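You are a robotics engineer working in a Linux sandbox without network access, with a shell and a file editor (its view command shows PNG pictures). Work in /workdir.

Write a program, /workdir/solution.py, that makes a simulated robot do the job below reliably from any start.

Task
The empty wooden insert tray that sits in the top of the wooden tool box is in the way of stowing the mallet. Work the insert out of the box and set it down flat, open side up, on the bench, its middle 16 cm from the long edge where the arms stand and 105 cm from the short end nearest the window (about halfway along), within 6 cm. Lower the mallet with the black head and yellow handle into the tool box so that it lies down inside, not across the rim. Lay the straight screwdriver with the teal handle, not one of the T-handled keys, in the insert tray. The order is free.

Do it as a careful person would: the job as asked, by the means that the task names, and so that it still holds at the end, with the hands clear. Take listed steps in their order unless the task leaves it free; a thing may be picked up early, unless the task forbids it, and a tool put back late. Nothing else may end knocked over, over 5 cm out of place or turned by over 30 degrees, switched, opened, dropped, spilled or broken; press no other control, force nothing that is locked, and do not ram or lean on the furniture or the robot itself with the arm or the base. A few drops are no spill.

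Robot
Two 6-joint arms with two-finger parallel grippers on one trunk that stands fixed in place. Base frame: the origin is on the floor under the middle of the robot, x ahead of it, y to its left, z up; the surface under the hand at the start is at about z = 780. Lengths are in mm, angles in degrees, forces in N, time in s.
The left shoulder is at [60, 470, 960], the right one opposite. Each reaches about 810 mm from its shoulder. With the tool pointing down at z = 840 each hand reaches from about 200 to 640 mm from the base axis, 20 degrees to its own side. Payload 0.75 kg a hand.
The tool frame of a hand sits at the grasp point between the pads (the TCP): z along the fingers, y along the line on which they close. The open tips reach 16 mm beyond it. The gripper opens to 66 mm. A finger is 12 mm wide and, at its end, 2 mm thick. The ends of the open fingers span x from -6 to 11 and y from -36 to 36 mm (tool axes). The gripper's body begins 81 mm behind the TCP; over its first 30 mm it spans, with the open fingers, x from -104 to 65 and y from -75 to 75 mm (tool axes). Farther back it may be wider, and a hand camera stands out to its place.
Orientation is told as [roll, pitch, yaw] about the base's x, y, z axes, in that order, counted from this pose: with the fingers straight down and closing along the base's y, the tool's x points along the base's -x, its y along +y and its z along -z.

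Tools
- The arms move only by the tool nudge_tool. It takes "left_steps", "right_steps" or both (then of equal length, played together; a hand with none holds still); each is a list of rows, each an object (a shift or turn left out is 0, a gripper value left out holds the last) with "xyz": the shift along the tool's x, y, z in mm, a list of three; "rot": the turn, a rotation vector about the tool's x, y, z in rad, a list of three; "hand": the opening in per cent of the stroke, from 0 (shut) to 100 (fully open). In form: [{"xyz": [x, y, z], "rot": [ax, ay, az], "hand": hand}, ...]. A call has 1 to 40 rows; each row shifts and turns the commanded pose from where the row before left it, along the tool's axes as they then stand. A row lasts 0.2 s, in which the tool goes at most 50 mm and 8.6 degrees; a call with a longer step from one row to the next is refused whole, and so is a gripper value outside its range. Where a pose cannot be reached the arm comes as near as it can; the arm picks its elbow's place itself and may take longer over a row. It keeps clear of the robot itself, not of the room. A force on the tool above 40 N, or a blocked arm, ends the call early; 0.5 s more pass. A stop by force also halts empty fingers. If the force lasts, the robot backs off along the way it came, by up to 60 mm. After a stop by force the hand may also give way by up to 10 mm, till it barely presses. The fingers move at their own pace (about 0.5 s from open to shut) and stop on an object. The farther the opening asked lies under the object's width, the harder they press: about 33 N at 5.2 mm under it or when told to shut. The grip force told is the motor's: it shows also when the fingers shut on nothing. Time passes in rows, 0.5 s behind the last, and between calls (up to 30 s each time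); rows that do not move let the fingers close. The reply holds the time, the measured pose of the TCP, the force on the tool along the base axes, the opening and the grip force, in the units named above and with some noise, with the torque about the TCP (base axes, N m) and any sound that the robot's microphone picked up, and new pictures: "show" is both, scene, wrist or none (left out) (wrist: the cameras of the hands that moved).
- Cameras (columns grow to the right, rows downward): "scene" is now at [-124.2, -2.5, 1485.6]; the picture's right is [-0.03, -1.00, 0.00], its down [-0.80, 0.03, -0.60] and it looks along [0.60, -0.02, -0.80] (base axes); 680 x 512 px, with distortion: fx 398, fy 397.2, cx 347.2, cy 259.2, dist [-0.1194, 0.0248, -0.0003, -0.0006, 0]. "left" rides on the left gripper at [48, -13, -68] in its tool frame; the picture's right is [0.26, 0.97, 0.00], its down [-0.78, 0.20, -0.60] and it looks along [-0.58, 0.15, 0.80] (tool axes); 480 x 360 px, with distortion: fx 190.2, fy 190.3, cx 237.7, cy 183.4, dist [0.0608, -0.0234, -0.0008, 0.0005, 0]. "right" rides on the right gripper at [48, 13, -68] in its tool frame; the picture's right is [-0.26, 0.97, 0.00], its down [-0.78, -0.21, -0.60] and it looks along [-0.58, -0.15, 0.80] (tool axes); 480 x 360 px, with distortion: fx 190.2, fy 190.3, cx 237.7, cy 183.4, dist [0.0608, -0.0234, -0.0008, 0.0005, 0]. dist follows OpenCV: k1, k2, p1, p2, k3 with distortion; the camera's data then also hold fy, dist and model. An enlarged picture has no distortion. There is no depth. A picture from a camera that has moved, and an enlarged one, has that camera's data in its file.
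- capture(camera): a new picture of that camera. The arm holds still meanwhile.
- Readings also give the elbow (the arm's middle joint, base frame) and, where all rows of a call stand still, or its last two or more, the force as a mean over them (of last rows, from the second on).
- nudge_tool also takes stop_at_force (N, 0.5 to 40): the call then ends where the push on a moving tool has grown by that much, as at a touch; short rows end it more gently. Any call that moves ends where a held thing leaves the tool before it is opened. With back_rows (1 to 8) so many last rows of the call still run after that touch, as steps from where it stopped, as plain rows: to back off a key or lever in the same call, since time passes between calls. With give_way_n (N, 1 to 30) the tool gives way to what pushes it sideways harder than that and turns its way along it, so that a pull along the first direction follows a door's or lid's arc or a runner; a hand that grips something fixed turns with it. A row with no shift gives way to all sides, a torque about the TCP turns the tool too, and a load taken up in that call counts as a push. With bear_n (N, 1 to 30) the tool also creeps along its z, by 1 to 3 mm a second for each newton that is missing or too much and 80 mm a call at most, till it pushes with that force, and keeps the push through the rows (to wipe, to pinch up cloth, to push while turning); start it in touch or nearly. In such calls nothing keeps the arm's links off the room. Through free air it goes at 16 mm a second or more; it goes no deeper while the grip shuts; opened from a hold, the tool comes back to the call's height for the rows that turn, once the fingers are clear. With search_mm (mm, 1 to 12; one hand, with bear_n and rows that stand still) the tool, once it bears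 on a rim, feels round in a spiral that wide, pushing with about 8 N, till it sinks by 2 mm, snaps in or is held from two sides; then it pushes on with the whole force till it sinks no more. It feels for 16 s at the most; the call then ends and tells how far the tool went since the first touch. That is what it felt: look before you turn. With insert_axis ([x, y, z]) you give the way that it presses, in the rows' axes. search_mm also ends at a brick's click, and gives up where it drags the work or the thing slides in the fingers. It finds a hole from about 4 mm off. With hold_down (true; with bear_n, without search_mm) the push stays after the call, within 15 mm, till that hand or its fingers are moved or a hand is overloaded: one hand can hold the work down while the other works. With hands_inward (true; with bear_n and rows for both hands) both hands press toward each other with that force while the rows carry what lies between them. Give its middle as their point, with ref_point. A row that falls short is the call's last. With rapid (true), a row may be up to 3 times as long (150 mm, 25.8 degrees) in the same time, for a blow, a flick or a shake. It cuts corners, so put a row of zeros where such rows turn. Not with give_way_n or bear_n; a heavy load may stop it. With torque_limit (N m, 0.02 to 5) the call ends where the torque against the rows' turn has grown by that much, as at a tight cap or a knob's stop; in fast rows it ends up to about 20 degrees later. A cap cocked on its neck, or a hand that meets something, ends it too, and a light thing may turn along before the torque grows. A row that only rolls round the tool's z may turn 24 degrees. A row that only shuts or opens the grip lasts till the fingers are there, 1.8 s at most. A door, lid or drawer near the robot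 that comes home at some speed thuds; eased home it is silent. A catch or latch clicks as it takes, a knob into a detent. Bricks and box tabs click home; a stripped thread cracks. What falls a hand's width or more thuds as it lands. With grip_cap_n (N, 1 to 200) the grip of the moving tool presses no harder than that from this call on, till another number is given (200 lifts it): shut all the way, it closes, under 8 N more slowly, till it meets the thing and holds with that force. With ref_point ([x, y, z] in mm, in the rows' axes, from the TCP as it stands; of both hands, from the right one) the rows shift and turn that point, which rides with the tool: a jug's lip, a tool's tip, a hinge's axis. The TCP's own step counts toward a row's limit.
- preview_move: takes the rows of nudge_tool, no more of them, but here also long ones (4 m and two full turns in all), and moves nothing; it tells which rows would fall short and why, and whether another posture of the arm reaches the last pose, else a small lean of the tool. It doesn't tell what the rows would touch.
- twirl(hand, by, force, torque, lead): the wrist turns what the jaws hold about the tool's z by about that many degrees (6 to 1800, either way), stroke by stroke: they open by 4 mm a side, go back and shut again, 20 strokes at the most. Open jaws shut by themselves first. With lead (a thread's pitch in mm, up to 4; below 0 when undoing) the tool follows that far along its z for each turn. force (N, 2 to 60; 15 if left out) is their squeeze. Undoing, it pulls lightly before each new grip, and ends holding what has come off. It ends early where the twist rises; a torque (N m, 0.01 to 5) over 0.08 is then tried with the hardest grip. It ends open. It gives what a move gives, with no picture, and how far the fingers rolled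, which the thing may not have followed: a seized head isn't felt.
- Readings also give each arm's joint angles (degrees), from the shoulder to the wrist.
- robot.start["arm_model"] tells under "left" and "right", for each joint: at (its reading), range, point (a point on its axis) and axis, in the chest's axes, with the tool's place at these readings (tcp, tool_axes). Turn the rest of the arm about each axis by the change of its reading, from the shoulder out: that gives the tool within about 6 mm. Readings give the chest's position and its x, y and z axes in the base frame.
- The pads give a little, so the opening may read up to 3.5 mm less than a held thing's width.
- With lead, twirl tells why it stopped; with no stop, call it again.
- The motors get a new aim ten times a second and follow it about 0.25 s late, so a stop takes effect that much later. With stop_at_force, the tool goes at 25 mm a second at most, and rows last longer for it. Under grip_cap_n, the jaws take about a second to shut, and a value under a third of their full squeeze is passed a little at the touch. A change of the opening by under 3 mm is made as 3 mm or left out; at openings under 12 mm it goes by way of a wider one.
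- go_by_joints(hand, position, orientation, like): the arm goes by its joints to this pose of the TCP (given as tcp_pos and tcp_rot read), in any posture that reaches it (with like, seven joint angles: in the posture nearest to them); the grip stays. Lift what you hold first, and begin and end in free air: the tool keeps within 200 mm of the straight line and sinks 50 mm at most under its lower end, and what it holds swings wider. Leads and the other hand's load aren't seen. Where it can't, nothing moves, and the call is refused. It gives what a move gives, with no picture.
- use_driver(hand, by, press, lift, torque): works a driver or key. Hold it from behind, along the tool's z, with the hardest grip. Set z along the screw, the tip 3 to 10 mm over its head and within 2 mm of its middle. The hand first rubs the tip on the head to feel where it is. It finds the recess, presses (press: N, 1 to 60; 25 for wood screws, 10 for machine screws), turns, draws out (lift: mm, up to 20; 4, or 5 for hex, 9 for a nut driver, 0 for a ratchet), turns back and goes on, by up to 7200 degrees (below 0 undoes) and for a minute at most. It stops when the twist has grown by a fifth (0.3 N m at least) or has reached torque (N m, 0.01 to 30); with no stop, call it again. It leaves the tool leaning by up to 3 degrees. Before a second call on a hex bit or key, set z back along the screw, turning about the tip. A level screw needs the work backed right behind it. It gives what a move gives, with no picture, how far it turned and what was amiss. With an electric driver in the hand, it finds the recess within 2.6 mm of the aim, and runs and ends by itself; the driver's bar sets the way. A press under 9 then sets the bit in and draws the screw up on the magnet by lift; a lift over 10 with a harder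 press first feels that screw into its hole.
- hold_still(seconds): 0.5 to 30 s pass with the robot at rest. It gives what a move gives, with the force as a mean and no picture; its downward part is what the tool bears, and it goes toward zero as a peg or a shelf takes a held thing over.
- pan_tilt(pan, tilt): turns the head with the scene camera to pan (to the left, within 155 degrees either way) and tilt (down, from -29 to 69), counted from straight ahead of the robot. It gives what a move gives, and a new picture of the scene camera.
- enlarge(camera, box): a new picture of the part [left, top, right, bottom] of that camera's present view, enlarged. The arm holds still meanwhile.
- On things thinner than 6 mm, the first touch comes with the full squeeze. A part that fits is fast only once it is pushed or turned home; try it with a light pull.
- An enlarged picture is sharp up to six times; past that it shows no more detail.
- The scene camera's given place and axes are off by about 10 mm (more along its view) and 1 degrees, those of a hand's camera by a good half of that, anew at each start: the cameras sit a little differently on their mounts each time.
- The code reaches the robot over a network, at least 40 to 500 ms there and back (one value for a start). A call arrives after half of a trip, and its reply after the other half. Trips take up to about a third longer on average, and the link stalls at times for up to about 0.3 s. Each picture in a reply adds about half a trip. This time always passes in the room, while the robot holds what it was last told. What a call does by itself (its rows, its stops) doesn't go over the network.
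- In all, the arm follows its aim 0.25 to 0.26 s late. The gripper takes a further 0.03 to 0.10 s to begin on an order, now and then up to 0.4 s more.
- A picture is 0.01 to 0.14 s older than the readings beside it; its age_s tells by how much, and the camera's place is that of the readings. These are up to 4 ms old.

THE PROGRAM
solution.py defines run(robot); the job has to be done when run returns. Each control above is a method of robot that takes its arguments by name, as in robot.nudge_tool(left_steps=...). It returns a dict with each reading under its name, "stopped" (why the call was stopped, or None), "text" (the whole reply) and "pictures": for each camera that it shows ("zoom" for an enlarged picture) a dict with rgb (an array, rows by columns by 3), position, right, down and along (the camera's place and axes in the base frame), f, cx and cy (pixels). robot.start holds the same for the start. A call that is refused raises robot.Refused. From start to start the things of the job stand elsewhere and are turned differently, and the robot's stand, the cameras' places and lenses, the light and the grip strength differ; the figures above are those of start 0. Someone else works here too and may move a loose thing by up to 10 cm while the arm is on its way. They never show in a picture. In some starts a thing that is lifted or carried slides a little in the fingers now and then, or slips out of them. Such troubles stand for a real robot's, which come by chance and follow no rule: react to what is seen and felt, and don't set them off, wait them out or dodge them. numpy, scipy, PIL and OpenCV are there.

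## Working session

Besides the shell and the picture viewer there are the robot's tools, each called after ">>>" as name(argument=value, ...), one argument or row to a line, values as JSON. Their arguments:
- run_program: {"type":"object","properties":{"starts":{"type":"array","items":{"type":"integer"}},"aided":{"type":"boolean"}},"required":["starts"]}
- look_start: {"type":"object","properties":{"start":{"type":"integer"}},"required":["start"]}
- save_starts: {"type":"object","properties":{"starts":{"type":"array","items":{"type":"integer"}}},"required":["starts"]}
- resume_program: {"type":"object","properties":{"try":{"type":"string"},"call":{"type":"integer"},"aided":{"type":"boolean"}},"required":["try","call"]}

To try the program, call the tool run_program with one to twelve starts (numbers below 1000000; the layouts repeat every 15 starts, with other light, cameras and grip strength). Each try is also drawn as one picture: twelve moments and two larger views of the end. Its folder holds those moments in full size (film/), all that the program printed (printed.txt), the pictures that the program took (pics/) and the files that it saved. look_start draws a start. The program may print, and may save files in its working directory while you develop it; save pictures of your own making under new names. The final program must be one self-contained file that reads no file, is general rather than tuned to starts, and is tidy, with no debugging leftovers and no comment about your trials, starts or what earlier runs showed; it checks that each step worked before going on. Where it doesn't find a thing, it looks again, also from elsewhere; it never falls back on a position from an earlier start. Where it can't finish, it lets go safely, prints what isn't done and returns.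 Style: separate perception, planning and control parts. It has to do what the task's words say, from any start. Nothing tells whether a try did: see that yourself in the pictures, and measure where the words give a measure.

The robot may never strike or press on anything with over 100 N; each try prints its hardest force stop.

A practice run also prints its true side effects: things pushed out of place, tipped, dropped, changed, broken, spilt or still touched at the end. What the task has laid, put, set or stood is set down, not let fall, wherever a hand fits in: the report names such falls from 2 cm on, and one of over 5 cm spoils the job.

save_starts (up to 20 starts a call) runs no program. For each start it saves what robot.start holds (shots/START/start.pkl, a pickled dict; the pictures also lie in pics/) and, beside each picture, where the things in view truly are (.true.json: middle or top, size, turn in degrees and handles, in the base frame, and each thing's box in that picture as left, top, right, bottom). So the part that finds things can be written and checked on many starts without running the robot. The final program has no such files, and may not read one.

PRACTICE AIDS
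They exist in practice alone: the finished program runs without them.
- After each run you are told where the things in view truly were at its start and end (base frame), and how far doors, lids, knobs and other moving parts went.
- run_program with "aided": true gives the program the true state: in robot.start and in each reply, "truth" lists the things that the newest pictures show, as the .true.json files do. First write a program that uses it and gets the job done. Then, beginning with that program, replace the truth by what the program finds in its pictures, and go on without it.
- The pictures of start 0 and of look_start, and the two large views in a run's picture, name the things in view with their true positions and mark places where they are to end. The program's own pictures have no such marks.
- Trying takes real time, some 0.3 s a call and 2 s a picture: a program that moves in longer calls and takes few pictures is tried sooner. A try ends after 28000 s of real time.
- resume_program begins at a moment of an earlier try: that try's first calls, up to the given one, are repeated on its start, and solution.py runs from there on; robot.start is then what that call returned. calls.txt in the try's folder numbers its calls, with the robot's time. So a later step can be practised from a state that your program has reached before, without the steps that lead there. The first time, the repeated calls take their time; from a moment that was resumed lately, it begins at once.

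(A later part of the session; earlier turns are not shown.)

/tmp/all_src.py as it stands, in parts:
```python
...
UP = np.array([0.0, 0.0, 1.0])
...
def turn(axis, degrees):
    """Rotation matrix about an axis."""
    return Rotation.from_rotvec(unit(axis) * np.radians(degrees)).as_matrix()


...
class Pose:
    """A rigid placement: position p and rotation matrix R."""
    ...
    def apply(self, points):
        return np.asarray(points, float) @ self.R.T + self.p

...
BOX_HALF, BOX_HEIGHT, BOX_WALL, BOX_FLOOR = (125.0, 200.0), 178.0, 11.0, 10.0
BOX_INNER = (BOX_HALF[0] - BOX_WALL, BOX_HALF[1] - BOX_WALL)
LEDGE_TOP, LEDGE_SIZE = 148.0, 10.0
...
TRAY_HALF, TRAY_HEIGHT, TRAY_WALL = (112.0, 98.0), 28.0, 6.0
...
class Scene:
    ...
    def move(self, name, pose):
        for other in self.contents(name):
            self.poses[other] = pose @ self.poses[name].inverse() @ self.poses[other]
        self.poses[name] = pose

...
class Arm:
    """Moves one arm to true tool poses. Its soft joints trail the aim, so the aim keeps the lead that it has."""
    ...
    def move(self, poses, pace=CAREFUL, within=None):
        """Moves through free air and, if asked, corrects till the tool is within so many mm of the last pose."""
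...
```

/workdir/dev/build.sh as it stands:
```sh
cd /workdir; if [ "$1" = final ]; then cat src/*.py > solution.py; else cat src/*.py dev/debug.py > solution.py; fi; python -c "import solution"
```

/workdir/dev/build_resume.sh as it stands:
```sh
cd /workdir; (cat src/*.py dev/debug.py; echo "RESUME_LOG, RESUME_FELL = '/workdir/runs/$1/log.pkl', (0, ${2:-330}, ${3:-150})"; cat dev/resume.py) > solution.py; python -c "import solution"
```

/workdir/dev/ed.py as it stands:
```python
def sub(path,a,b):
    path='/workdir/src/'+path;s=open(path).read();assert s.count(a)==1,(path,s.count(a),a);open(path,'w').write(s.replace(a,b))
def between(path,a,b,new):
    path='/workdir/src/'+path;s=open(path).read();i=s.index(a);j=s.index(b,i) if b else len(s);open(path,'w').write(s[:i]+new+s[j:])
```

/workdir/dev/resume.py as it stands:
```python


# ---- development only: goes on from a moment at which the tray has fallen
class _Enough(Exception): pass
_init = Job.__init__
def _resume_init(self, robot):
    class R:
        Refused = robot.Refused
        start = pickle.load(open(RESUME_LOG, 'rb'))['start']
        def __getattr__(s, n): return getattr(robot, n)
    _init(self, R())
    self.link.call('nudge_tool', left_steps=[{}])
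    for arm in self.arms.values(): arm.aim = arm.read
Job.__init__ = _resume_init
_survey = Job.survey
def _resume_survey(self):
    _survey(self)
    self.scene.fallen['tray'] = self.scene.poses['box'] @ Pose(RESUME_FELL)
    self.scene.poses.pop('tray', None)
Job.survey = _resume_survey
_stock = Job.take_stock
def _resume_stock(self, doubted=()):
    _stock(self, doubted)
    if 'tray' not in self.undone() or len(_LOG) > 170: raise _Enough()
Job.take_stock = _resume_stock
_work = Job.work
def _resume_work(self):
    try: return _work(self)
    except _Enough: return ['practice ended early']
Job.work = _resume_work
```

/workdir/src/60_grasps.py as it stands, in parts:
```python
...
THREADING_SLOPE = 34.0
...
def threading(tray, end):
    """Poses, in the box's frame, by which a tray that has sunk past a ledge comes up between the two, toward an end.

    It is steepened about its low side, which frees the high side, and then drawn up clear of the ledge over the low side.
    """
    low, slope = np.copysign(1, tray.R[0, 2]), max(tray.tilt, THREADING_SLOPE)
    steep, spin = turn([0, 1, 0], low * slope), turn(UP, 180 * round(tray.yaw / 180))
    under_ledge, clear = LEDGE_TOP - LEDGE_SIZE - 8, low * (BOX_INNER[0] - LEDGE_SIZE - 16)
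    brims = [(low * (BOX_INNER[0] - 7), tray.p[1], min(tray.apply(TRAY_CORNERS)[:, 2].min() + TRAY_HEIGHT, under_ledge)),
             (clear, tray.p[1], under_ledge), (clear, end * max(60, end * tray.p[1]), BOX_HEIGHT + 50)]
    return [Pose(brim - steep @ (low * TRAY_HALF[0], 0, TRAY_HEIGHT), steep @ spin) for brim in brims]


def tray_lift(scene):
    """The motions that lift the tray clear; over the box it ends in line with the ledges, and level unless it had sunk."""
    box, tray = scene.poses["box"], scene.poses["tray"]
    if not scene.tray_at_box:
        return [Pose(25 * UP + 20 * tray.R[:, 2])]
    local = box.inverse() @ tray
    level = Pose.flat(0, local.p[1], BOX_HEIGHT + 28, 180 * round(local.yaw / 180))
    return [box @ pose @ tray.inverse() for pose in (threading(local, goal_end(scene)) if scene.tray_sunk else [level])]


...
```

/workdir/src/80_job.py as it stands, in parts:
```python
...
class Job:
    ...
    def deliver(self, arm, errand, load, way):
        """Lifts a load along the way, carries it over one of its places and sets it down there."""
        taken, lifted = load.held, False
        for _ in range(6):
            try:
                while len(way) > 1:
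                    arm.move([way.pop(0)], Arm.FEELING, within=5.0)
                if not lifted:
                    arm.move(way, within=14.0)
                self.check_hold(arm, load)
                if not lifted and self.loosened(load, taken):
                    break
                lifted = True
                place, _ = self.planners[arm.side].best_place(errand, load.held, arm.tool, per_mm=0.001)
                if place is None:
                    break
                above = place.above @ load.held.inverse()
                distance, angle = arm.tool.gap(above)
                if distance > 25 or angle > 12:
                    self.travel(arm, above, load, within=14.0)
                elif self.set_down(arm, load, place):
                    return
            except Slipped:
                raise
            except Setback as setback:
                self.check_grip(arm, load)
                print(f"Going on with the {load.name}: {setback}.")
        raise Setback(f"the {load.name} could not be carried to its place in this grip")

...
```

```bash
cd /workdir; cat > /tmp/e.py <<'EOF'
import sys; sys.path.insert(0,'dev')
from ed import *
between('60_grasps.py', "    low, slope = np.copysign(1, tray.R[0, 2])", "def tray_lift(scene):", '''    low, slope = np.copysign(1, tray.R[0, 2]), max(tray.tilt, THREADING_SLOPE)
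    steep, spin = turn([0, 1, 0], low * slope), turn(UP, 180 * round(tray.yaw / 180))
    brim = np.array([low * TRAY_HALF[0], 0, TRAY_HEIGHT])
    x, y, z = tray.apply(spin @ brim)
    under_ledge, clear = LEDGE_TOP - LEDGE_SIZE - 8, low * (BOX_INNER[0] - LEDGE_SIZE - 16)
    way = [(x - 5 * low, y, z + 4), (clear, y, max(z, under_ledge)), (clear, end * max(60, end * y), BOX_HEIGHT + 50)]
    return [Pose(point - steep @ brim, steep @ spin) for point in way]


''')
sub('80_job.py', "arm.move([way.pop(0)], Arm.FEELING, within=5.0)", "arm.move([way.pop(0)], Arm.FEELING, within=10.0)")
EOF
cat dev/ed.py; python /tmp/e.py; sed -n 76,102p src/60_grasps.py; cat dev/t104.py | head -60
```

```text
def sub(path,a,b):
    path='/workdir/src/'+path;s=open(path).read();assert s.count(a)==1,(path,s.count(a),a);open(path,'w').write(s.replace(a,b))
def between(path,a,b,new):
    path='/workdir/src/'+path;s=open(path).read();i=s.index(a);j=s.index(b,i) if b else len(s);open(path,'w').write(s[:i]+new+s[j:])
    """1 or -1, for the end of the box that faces the tray's goal."""
    return np.sign(scene.poses["box"].local(scene.tray_goal)[1])


def threading(tray, end):
    """Poses, in the box's frame, by which a tray that has sunk past a ledge comes up between the two, toward an end.

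    It is steepened about its low side, which frees the high side, and then drawn up clear of the ledge over the low side.
    """
    low, slope = np.copysign(1, tray.R[0, 2]), max(tray.tilt, THREADING_SLOPE)
    steep, spin = turn([0, 1, 0], low * slope), turn(UP, 180 * round(tray.yaw / 180))
    brim = np.array([low * TRAY_HALF[0], 0, TRAY_HEIGHT])
    x, y, z = tray.apply(spin @ brim)
    under_ledge, clear = LEDGE_TOP - LEDGE_SIZE - 8, low * (BOX_INNER[0] - LEDGE_SIZE - 16)
    way = [(x - 5 * low, y, z + 4), (clear, y, max(z, under_ledge)), (clear, end * max(60, end * y), BOX_HEIGHT + 50)]
    return [Pose(point - steep @ brim, steep @ spin) for point in way]


def tray_lift(scene):
    """The motions that lift the tray clear; over the box it ends in line with the ledges, and level unless it had sunk."""
    box, tray = scene.poses["box"], scene.poses["tray"]
    if not scene.tray_at_box:
        return [Pose(25 * UP + 20 * tray.R[:, 2])]
    local = box.inverse() @ tray
    level = Pose.flat(0, local.p[1], BOX_HEIGHT + 28, 180 * round(local.yaw / 180))
    return [box @ pose @ tray.inverse() for pose in (threading(local, goal_end(scene)) if scene.tray_sunk else [level])]

from viewlog import *
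from multiprocessing import Pool
L=pickle.load(open('/workdir/runs/051_start4006/log.pkl','rb'));start=L['start'];del L
def scene_for(bx,by):
    s=Scene();s.poses['box']=Pose.flat(bx,by,780,0);s.bench=Pose.flat(bx+10-160,by+350-1050,780,0);s.fallen['tray']=Pose();return s
def one(a):
    bx,by,y,errand=a;line=f'{bx},{by} y{y} {errand[:5]}: '
    for th,x,z in ((32,0,88),(-32,0,88),(22,5,69),(-22,-5,69),(11,2,140),(-11,-2,140)):
        s=scene_for(bx,by);s.poses['tray']=s.poses['box']@Pose((x,y,z),turn([0,1,0],-th))@Pose(-14*UP)
        out=[]
        for side in SIDES:
            p=Planner(ArmModel(start,side),s);pick,price=p.best_pick(globals()[errand])
            if pick: out.append(f"{side[0]} {price:.2f} {s.poses['tray'].local(pick.tool.p).round().astype(int)[:2].tolist()}".replace(', ',','))
        line+=f"{th}° {' '.join(out)} | "
    return line
if __name__=='__main__':
    for l in Pool(2).map(one,[(bx,by,y,e) for y,e in ((70,'SLIDE_TRAY'),(0,"PLACE_TRAY")) for bx,by in ((340,-20),(390,30),(440,-20),(440,30))]): print(l)
```

```bash
cd /workdir; ls runs | tail -40; for r in 023_start127 024_start135; do echo == $r; ls runs/$r; grep -n -i -E "slip|left the|Trying" runs/$r/printed.txt | head; grep -n -i -E "left the|leaves|thud|slipped|gone" runs/$r/calls.txt | head -5; done; sed -n 50,80p runs/050_start4006/calls.txt | cut -c1-200
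```

```text
041_start3002
041_start3003
041_start3004
041_start3005
041_start3006
041_start3007
042_start3008
042_start3009
042_start3010
042_start3011
042_start3012
042_start3013
042_start3014
043_start12
043_start13
043_start4
044_start12
044_start3013
044_start4
044_start6
045_start3013
046_start3013
047_start3013
048_start3013
049_start3013
050_start4005
050_start4006
050_start4007
050_start4008
050_start4009
050_start4010
050_start4011
050_start4012
050_start4013
050_start4014
050_start4015
050_start4016
051_start4006
051_start4008
052_start4006
== 023_start127
calls.txt
dbg.txt
film
film.png
log.pkl
pics
printed.txt
solution.py
1:Going on with the tray: the left arm stopped: stopped in row 5 (left hand): the held thing left the tool; the commanded pose is now the measured one.
2:Trying again: the tray has slipped out.
== 024_start135
calls.txt
dbg.txt
film
film.png
log.pkl
pics
printed.txt
solution.py
2:Trying again: the tray has slipped out.
50 103.4 s nudge_tool
51 104.8 s nudge_tool
52 106.3 s nudge_tool
53 107.5 s nudge_tool
54 109.2 s nudge_tool
55 110.1 s nudge_tool
56 113.5 s nudge_tool
57 114.7 s pan_tilt
58 123.2 s enlarge
59 125.9 s enlarge
60 130.6 s nudge_tool
61 134.3 s nudge_tool
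62 135.2 s nudge_tool
63 145.1 s nudge_tool
64 146.0 s nudge_tool
65 156.2 s nudge_tool
66 157.5 s nudge_tool
67 158.4 s nudge_tool
68 159.5 s nudge_tool
69 161.5 s nudge_tool
70 162.8 s nudge_tool
71 164.4 s nudge_tool
72 166.5 s nudge_tool
73 167.8 s nudge_tool
74 169.7 s nudge_tool
75 174.0 s nudge_tool
76 175.2 s pan_tilt
77 183.7 s enlarge
78 185.6 s enlarge
79 187.7 s pan_tilt
80 191.3 s nudge_tool
```

```bash
cd /workdir; cat > /tmp/e.py <<'EOF'
import sys; sys.path.insert(0,'dev')
from ed import *
sub('60_grasps.py', "way = [(x - 5 * low, y, z + 4), (clear, y, max(z, under_ledge)), (clear,", "way = [(x - 5 * low, y, min(z + 4, under_ledge)), (clear, y, under_ledge), (clear,")
EOF
python /tmp/e.py; sh dev/build.sh; (cd dev; timeout 550 python t104.py); for r in 023_start127 024_start135; do echo == $r; grep -n pan_tilt runs/$r/calls.txt | head -8; grep -n -E "slipped|STOP|held tray" runs/$r/dbg.txt | cut -c1-200| head; done
```

```text
340,-20 y70 SLIDE: 32° r 0.33 [64,-95] | -32° r 0.47 [-26,-95] | 22° r 0.34 [3,-95] | -22° r 0.44 [-1,-95] | 11° r 0.06 [2,-95] | -11° r 0.14 [-1,-95] | 
390,30 y70 SLIDE: 32° r 0.67 [48,-95] | -32° r 1.12 [-66,-95] | 22° r 0.62 [28,-95] | -22° r 0.90 [-1,-95] | 11° r 0.38 [24,-95] | -11° l 1.15 [-51,-95] r 0.54 [-51,-95] | 
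440,-20 y70 SLIDE: 32° r 0.52 [48,-95] | -32° r 0.92 [-66,-95] | 22° r 0.47 [28,-95] | -22° r 0.76 [-1,-95] | 11° r 0.21 [25,-95] | -11° r 0.32 [-51,-95] | 
440,30 y70 SLIDE: 32° r 0.92 [48,-95] | -32° r 1.32 [-66,-95] | 22° r 0.88 [28,-95] | -22°  | 11° r 0.67 [24,-95] | -11° r 0.69 [-51,-95] | 
340,-20 y0 PLACE: 32° l 0.47 [4,95] | -32° l 0.67 [-25,95] | 22° l 0.37 [27,95] | -22° l 0.83 [-1,95] | 11° l 0.02 [3,95] | -11° l 0.39 [-1,95] | 
390,30 y0 PLACE: 32° l 0.47 [4,95] | -32° l 0.63 [-25,95] | 22° l 0.37 [27,95] | -22° l 0.80 [-1,95] | 11° l 0.02 [3,95] | -11° l 0.34 [-1,95] | 
440,-20 y0 PLACE: 32° l 0.69 [27,95] | -32° l 1.17 [10,95] | 22° l 0.44 [27,95] | -22° l 1.15 [10,95] | 11° l 0.13 [13,95] | -11° l 1.01 [10,95] | 
440,30 y0 PLACE: 32° l 0.47 [16,95] | -32° l 0.88 [-26,95] | 22° l 0.37 [27,95] | -22° l 0.98 [10,95] | 11° l 0.04 [3,95] | -11° l 0.74 [-1,95] | 
== 023_start127
11:11 14.7 s pan_tilt
12:12 18.0 s pan_tilt
13:13 22.8 s pan_tilt
31:31 59.8 s pan_tilt
51:51 96.1 s pan_tilt
62:62 133.1 s pan_tilt
74:74 169.8 s pan_tilt
36:[46] held tray [-0.1 -0.2 -0.8 0.7 0.8 0.2] tilt 1.5 ERR [-7.1 -3.9 1.3] -0.6 truetilt 1
37:[47] STOP row 5 (left hand): the held thing left the tool; the commanded pose is now the measured one
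40:Trying again: the tray has slipped out.
== 024_start135
11:11 18.9 s pan_tilt
12:12 22.6 s pan_tilt
13:13 25.8 s pan_tilt
31:31 65.6 s pan_tilt
56:56 112.1 s pan_tilt
36:[48] held tray [-2. 0.7 0.5 0.9 1. 0.2] tilt 1.3 ERR [-1.8 -1.3 2.3] 0.5 truetilt 1
42:Trying again: the tray has slipped out.
```

```bash
cd /workdir; sed -n 30,45p runs/023_start127/dbg.txt | cut -c1-200; sh dev/build_resume.sh 023_start127 50 206
```

```text
[36] locate tray True [434.2 12.4 928. ] -0.8 ERR [-5.8 -4.6 0. ] -0.8 truetilt 0
[39] move1 l [423.6 107.6 986.9] x179 t20>179 off [-0.9 0.3 -2.6] 0.4 lead [ 0.7 3.1 14.9] F [ 10. -14. 0.] w 40.0
[41] feel 2.3 l [435.9 107.4 953.1] x179 t20>179 off [-1.2 -1.2 2. ] 0.3 lead [ 1.8 3. -7.3] F [ 2. -3. 8.] w 40.0
[42] touch [435. 106. 954.9] F [ 1. -3. 11.]
[43] jaws 0 -> 5.7 F [-4. 4. 6.] grip 32.8 dz -0.9
[45] move1 l [ 435.9 107.4 1011.1] x179 t20>179 off [-0. -1. 0.7] 0.5 lead [ 0.8 2.1 30.1] F [ -1. 0. -13.] w 5.7
[46] held tray [-0.1 -0.2 -0.8 0.7 0.8 0.2] tilt 1.5 ERR [-7.1 -3.9 1.3] -0.6 truetilt 1
[47] STOP row 5 (left hand): the held thing left the tool; the commanded pose is now the measured one
Going on with the tray: the left arm stopped: stopped in row 5 (left hand): the held thing left the tool; the commanded pose is now the measured one.
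[49] move1 l [ 412.1 140.8 1043.8] x172 t21>170 off [ 0. 0. -0.1] 0.0 lead [ 0.8 -0.8 0.5] F [-6. 7. -6.] w 27.0
Trying again: the tray has slipped out.
[50] move1 l [ 300.1 520.1 1150. ] x180 t0>-180 off [-0.1 1.9 -0.3] 1.5 lead [ 2.3 -1.1 1.5] F [-10. -5. -13.] w 27.0
[51] locate tray False
[52] locate mallet True [ 428.3 -323.7 807.7] 2.2 ERRmid [-11.5 -8.6 -1.3] -0.8 truetilt 0
[53] locate screwdriver True [612.9 298.2 789. ] 67.1 ERR [ -7.2 -11.4 0. ] -0.9 truetilt 0
[53] viewpoint l 134
```

>>> resume_program(
  try="023_start127",
  call=51,
)

```text
start 127: the program ran to its end; ended at 399 s after 100 calls; force stops 0; side effects: tool tray was dropped, not set down; tool tray doesn't lie flat; picture: runs/053_start127/film.png
truly, at the start (base frame, mm): tool tray middle [440.0, 69.0, 942.0], turned -90.0 degrees; stone workbench top [900.0, 340.0, 780.0], turned -90.0 degrees; rubber mallet middle [570.0, -310.0, 809.0], turned -177.0 degrees; wooden tool box middle [447.0, -20.0, 869.0], turned -90.0 degrees; teal screwdriver middle [636.0, 349.0, 789.0], turned 68.0 degrees; tool tray top [440.0, 69.0, 934.0], turned -90.0 degrees; long T-handle hex key middle [424.0, 50.0, 795.0], turned -96.0 degrees; 13 mm spanner middle [494.0, 34.0, 794.0], turned -78.0 degrees; long red screwdriver middle [535.0, -78.0, 800.0], turned -91.0 degrees
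truly, at the end (base frame, mm): tool tray middle [434.0, 58.0, 849.0], turned -90.0 degrees; stone workbench top [900.0, 340.0, 780.0], turned -90.0 degrees; rubber mallet middle [570.0, -310.0, 809.0], turned -177.0 degrees; wooden tool box middle [446.0, -20.0, 869.0], turned -90.0 degrees; teal screwdriver middle [636.0, 349.0, 789.0], turned 68.0 degrees; tool tray top [431.0, 58.0, 842.0], turned -90.0 degrees; primer bulb middle [495.0, 787.0, 873.0], slid to -0.0 (shut 0.0, open 6.0); clutch rotor middle [525.0, 725.0, 840.0], turned to -0.0 degrees (shut 0.0, open 360.0)
truly, parts that move: primer bulb slides from 0 (shut) to 6 (open) mm: -0 at the start, -0 to -0 on the way, -0 at the end; clutch rotor turns from 0 (shut) to 360 (open) degrees: -0 at the start, -0 to -0 on the way, -0 at the end; clutch drum turns from 0 (shut) to 360 (open) degrees: 0 at the start, 0 to 0 on the way, 0 at the end
Trying again: the tray does not show where it was.
Trying again: the tray does not show where it was.
Trying again: the tray does not show where it was.
Trying again: the fingers missed the tray.
Trying again: the tray does not show where it was.
Trying again: the tray does not show where it was.
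Not done: the insert tray is not in its place on the bench; the mallet does not lie in the tool box; the screwdriver does not lie in the tray.
```

```bash
cd /workdir; cat runs/053_start127/dbg.txt | cut -c1-200; ls runs/053_start127/pics | grep png | tr '\n' ' '
```

```text
[2] move1 l [ 300.1 520.1 1150. ] x180 t0>-180 off [1.3 0.7 0.4] 0.5 lead [ 1.2 -0.2 0.5] F [-10. -2. -13.] w 27.0
[7] move1 r [ 300.1 -519.9 1150. ] x180 t0>-180 off [ 0.9 -0.6 -0.6] 0.6 lead [-1.2 0.8 -2.9] F [ 4. -2. 7.] w 26.7
[12] hand l [-16.5 15.2 2. ] [ 3.6 3.4 -1.4]
[12] hand r [12.1 8.7 2. ] [-1.1 1.1 3.9]
[12] hand l [-2.2 5.3 2.2] [ 3.7 3.5 -1.5]
[12] hand r [-1.8 2.6 2.1] [-1.2 1.3 3.7]
[12] calibrate True [ 2.1 -3. -12. -0.7 1.3 -1.6] (2s)
[13] bench [280.0, -720.4, 780.0] [0.0, 0.0, -0.3] goal [444.6 328.8 780. ] (6s)
[14] locate box True [434.8 -21.3 780. ] -0.3
[14] locate tray True [413.9 58.4 865.8] -1.6 (6s)
[15] locate mallet True [ 430.2 -320.2 809.6] 3.0
[16] locate screwdriver True [611.3 303.5 789. ] 67.7
[16] pick r tray_pull 0.93 [377.8 -34.7 911. ] x0 t16>172
[19] move2 r [356.2 -31.8 988. ] x0 t16>172 off [ 1.1 1.9 -3.4] 0.6 lead [ 1.4 1.2 27. ] F [ 3. 5. -4.] w 65.6
[20] locate tray False [413.7 58.6 865.8] -1.5 (7s)
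Trying again: the tray does not show where it was.
[21] move3 r [ 300.1 -519.9 1150. ] x180 t0>-180 off [ 1. 0.2 13.1] 1.9 lead [ 2.1 -0.8 1.4] F [-10. 3. -14.] w 65.6
[22] locate tray True [397.3 62.4 898.9] -1.2 (6s)
[23] locate mallet True [ 431.2 -320.9 808.4] 3.0
[24] locate screwdriver True [611.4 303.7 789. ] 67.6
[24] pick l tray_pull 0.92 [321. 70.9 979.2] x-68 t50>51
[24] pick r tray_pull 0.95 [320.1 58.3 978.3] x60 t54>-59
[27] move1 l [ 359.5 118.1 1031.1] x-68 t50>51 off [ 0.7 -2.4 -1.1] 0.3 lead [-0.5 -4. 17.1] F [-5. 4. -6.] w 65.9
[28] locate tray False [397.2 62.3 898.9] -1.2 (7s)
Trying again: the tray does not show where it was.
[29] move1 l [ 300.1 520.1 1150. ] x180 t0>-180 off [ 0.5 -3.4 5.1] 1.6 lead [-4.7 -0.2 2.2] F [11. 2. 11.] w 65.9
[30] locate tray True [412.2 63.3 867.3] -2.0 (6s)
[31] locate mallet True [ 431.2 -320.9 808.4] 3.0
[32] locate screwdriver True [611.4 303.6 789. ] 67.6
[32] pick r tray_pull 1.08 [375.8 -29.5 913.1] x0 t16>171
[35] move2 r [354.3 -26.1 990.1] x0 t16>171 off [ 0.7 2.7 -4.7] 0.5 lead [ 1.2 1.4 27.6] F [-2. -2. -8.] w 65.6
[36] locate tray False [412. 63.5 867.3] -1.9 (6s)
Trying again: the tray does not show where it was.
[37] move3 r [ 300.1 -519.9 1150. ] x180 t0>-180 off [ 0.1 1.4 13.5] 2.0 lead [ 2.4 -2.1 1.3] F [-10. 3. -13.] w 65.6
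[38] locate tray True [405.1 65.3 898.2] -1.0 (6s)
[39] locate mallet True [ 431.7 -321.2 807.7] 3.0
[40] locate screwdriver True [611.4 303.6 789. ] 67.6
[40] pick l tray_pull 0.60 [334.8 93.9 984.2] x115 t52>50
[40] pick r tray_pull 0.57 [332.4 36.1 982.5] x59 t55>-56
[43] move1 r [ 368.5 -18.4 1028.6] x59 t55>-56 off [ 0.5 2.5 -3.8] 0.5 lead [-3.8 1.7 29.2] F [ 7. 4. -4.] w 65.6
[44] hand r [-3.6 4. 3. ] [-1.2 0.2 3.2]
[44] locate tray True [397.7 62.7 898.4] -1.2 (7s)
[47] move1 r [335.4 8.8 999.9] x60 t54>-59 off [0.1 0.8 2.2] 0.4 lead [-0.4 2.8 19.9] F [-6. -6. -5.] w 39.7
[49] STOP row 6 (right hand): changed l
[51] feel -0.6 r [320.5 33.7 978.5] x60 t54>-59 off [ 0.3 -0.9 -2.1] 0.5 lead [-1.1 2.4 -9.9] F [-5. -8. 3.] w 39.7
[52] jaws 0 -> 0.0 F [-6. -6. 1.] grip 26.2 dz 3.0
[54] move1 r [ 353.5 -21.7 1026. ] x60 t54>-59 off [-1.2 1.3 -1.7] 0.1 lead [ 0.8 -0.6 12. ] F [-2. -0. -9.] w 40.0
Trying again: the fingers missed the tray.
[55] move1 r [ 300.1 -519.9 1150. ] x180 t0>-180 off [-0.6 -0.8 -2.4] 1.8 lead [-0.4 0.4 4. ] F [ 6. -0. 2.] w 40.0
[56] locate tray True [394.9 62. 900.2] -1.5 (6s)
[57] locate mallet True [ 430.3 -320.2 809.6] 2.9
[58] locate screwdriver True [611.4 303.6 789. ] 67.6
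[58] pick l tray_pull 0.96 [320.2 66.8 983. ] x116 t53>56
[58] pick r tray_pull 1.04 [319.9 37.8 983.6] x-120 t53>-59
[61] move1 l [ 356.1 119.7 1031.1] x116 t53>56 off [ 0.9 -2.1 -3.2] 0.2 lead [-2.6 -1.7 24.2] F [-1. 2. -8.] w 65.9
[62] locate tray False [395. 61.8 900.2] -1.6 (7s)
Trying again: the tray does not show where it was.
[63] move1 l [ 300.1 520.1 1150. ] x180 t0>-180 off [ 0.5 -2.7 12. ] 2.5 lead [-1.6 2.1 3.7] F [ -7. -2. -12.] w 65.9
[64] locate tray True [395.8 63. 899.3] -0.8 (5s)
[65] locate mallet True [ 431.2 -320.9 808.4] 3.0
[66] locate screwdriver True [611.4 303.6 789. ] 67.6
[66] pick l tray_pull 1.01 [319.5 115.5 978.9] x-71 t46>46
[66] pick r tray_pull 1.00 [320.9 37.6 982.5] x-120 t54>-59
[68] move1 r [ 354.1 -17.8 1029.8] x-120 t54>-59 off [ 4.3 -1.4 1.5] 1.7 lead [ 0.3 5.6 -6.9] F [-16. -12. -4.] w 65.9
[69] locate tray False [395.7 63. 899.3] -0.7 (7s)
Trying again: the tray does not show where it was.
[70] move1 r [ 300.1 -519.9 1150. ] x180 t0>-180 off [-4.1 0.1 -2.8] 1.9 lead [4.6 1.8 2.7] F [ -9. 4. -12.] w 65.9
[71] locate tray True [396.6 62.4 898.3] -1.2 (5s)
[72] locate mallet True [ 431.7 -321.2 807.7] 3.0
[73] locate screwdriver True [611.4 303.7 789. ] 67.6
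[74] viewpoint l 26
[74] viewpoint r 46
[76] move1 r [ 342.9 -187.1 1060. ] x-75 t0>-180 off [1.8 2.1 3.3] 1.3 lead [ 2.3 5. -6. ] F [-14. -12. -9.] w 65.9
[77] hand r [-5.9 1. 7.1] [-1.5 -0.1 4.3]
[77] locate tray False [396.4 62.5 898.3] -1.1 (7s)
[77] viewpoint l 25
[77] viewpoint r 33
[79] move1 r [ 406.5 -269.9 1060. ] x-90 t0>-180 off [-3.5 -1.2 -7.6] 1.5 lead [ 0.8 1.6 -0.5] F [13. 6. 7.] w 65.9
[80] locate tray True [422.5 54.2 841. ] -0.5 (7s)
[80] viewpoint l 25
[80] viewpoint r 162
[82] move1 r [ 319.9 -319.9 980. ] x-150 t0>-180 off [0.5 2.3 4.2] 0.5 lead [-0.8 -0.1 0.4] F [13. 6. 3.] w 65.9
[83] hand r [-6.3 -0. 3.3] [-1.6 1. 4.2]
[83] byhand mallet True [-6.3 -0. 1.8] [-2.2 1.5 4.2] [ 431.6 -321.6 809. ] 2.1
[83] viewpoint l 189
[83] viewpoint r 32
[84] move1 r [ 300.1 -519.9 1150. ] x180 t0>-180 off [ 1.6 -0.6 -1.6] 1.2 lead [3.4 2.1 3. ] F [ -9. 2. -12.] w 65.9
[86] move1 l [523.7 345.9 980. ] x103 t20>165 off [-3.6 4.8 -7.7] 1.3 lead [ 1.5 -6.5 4.4] F [-15. 4. -2.] w 65.9
[87] hand l [-4.5 5.5 -0.8] [ 3.4 2.3 -4.2]
[87] locate screwdriver True [616.1 314.3 789. ] 67.1
[88] move1 l [ 300.1 520.1 1150. ] x180 t0>-180 off [ 4.6 -5.9 3.4] 0.8 lead [-7.5 0.8 9.9] F [ 1. -1. -10.] w 65.9
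[89] viewpoint l 26
[89] viewpoint r 28
[91] move1 r [ 523.7 -345.7 980. ] x-25 t0>-180 off [-0.4 3.1 -1.6] 0.9 lead [ 3. 1.9 -3.4] F [-21. -6. -6.] w 65.9
[92] hand r [-7.2 -2.2 2.5] [-0.7 0.6 4. ]
[92] locate tray True [424.4 55.5 836.9] -1.2 (7s)
[92] viewpoint l 25
[92] viewpoint r 159
[94] move1 r [ 319.9 -319.9 980. ] x-150 t0>-180 off [-1.1 -2. 1.5] 0.9 lead [-1.9 0.9 -0.2] F [13. 6. 3.] w 65.9
[95] hand r [-5.3 -0.9 3.1] [-1.5 1. 4.4]
[95] byhand mallet True [-5.3 -0.9 2.2] [-2. 1.5 4.4] [ 432.7 -321.1 809. ] 2.5
[95] viewpoint l 188
[95] viewpoint r 32
[96] move1 r [ 300.1 -519.9 1150. ] x180 t0>-180 off [-0.7 -1. -1.3] 1.1 lead [4.6 2.9 1.9] F [-10. 2. -12.] w 65.9
[98] move1 l [523.7 345.9 980. ] x165 t20>165 off [-4.3 4.4 -9. ] 1.7 lead [ 2. -4.8 5. ] F [-16. 5. -3.] w 65.9
[99] locate screwdriver True [614.8 309.8 789. ] 67.0
[100] move1 l [ 300.1 520.1 1150. ] x180 t0>-180 off [ 5.9 -4.2 4. ] 1.2 lead [-8.2 0.3 9.7] F [ -0. 0. -10.] w 65.9
Not done: the insert tray is not in its place on the bench; the mallet does not lie in the tool box; the screwdriver does not lie in the tray.
067_scene.png 071_left.png 073_left.png 077_right.png 079_right.png 080_scene.png 081_scene.png 082_scene.png 083_zoom.png 085_zoom.png 090_right.png 090_scene.png 093_scene.png 094_zoom.png 095_zoom.png 100_left.png 100_scene.png 103_scene.png 104_zoom.png 105_zoom.png 110_right.png 110_scene.png 113_scene.png 114_zoom.png 115_zoom.png 120_right.png 120_scene.png 133_scene.png 134_zoom.png 135_zoom.png 140_left.png 140_scene.png 142_scene.png 143_zoom.png 144_zoom.png 148_right.png 148_scene.png 150_scene.png 151_zoom.png 152_zoom.png 153_scene.png 156_right.png 156_scene.png 159_right.png 159_scene.png 162_right.png 162_scene.png 166_left.png 166_scene.png 168_scene.png 171_right.png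 171_scene.png 174_right.png 174_scene.png 178_left.png 178_scene.png 
```

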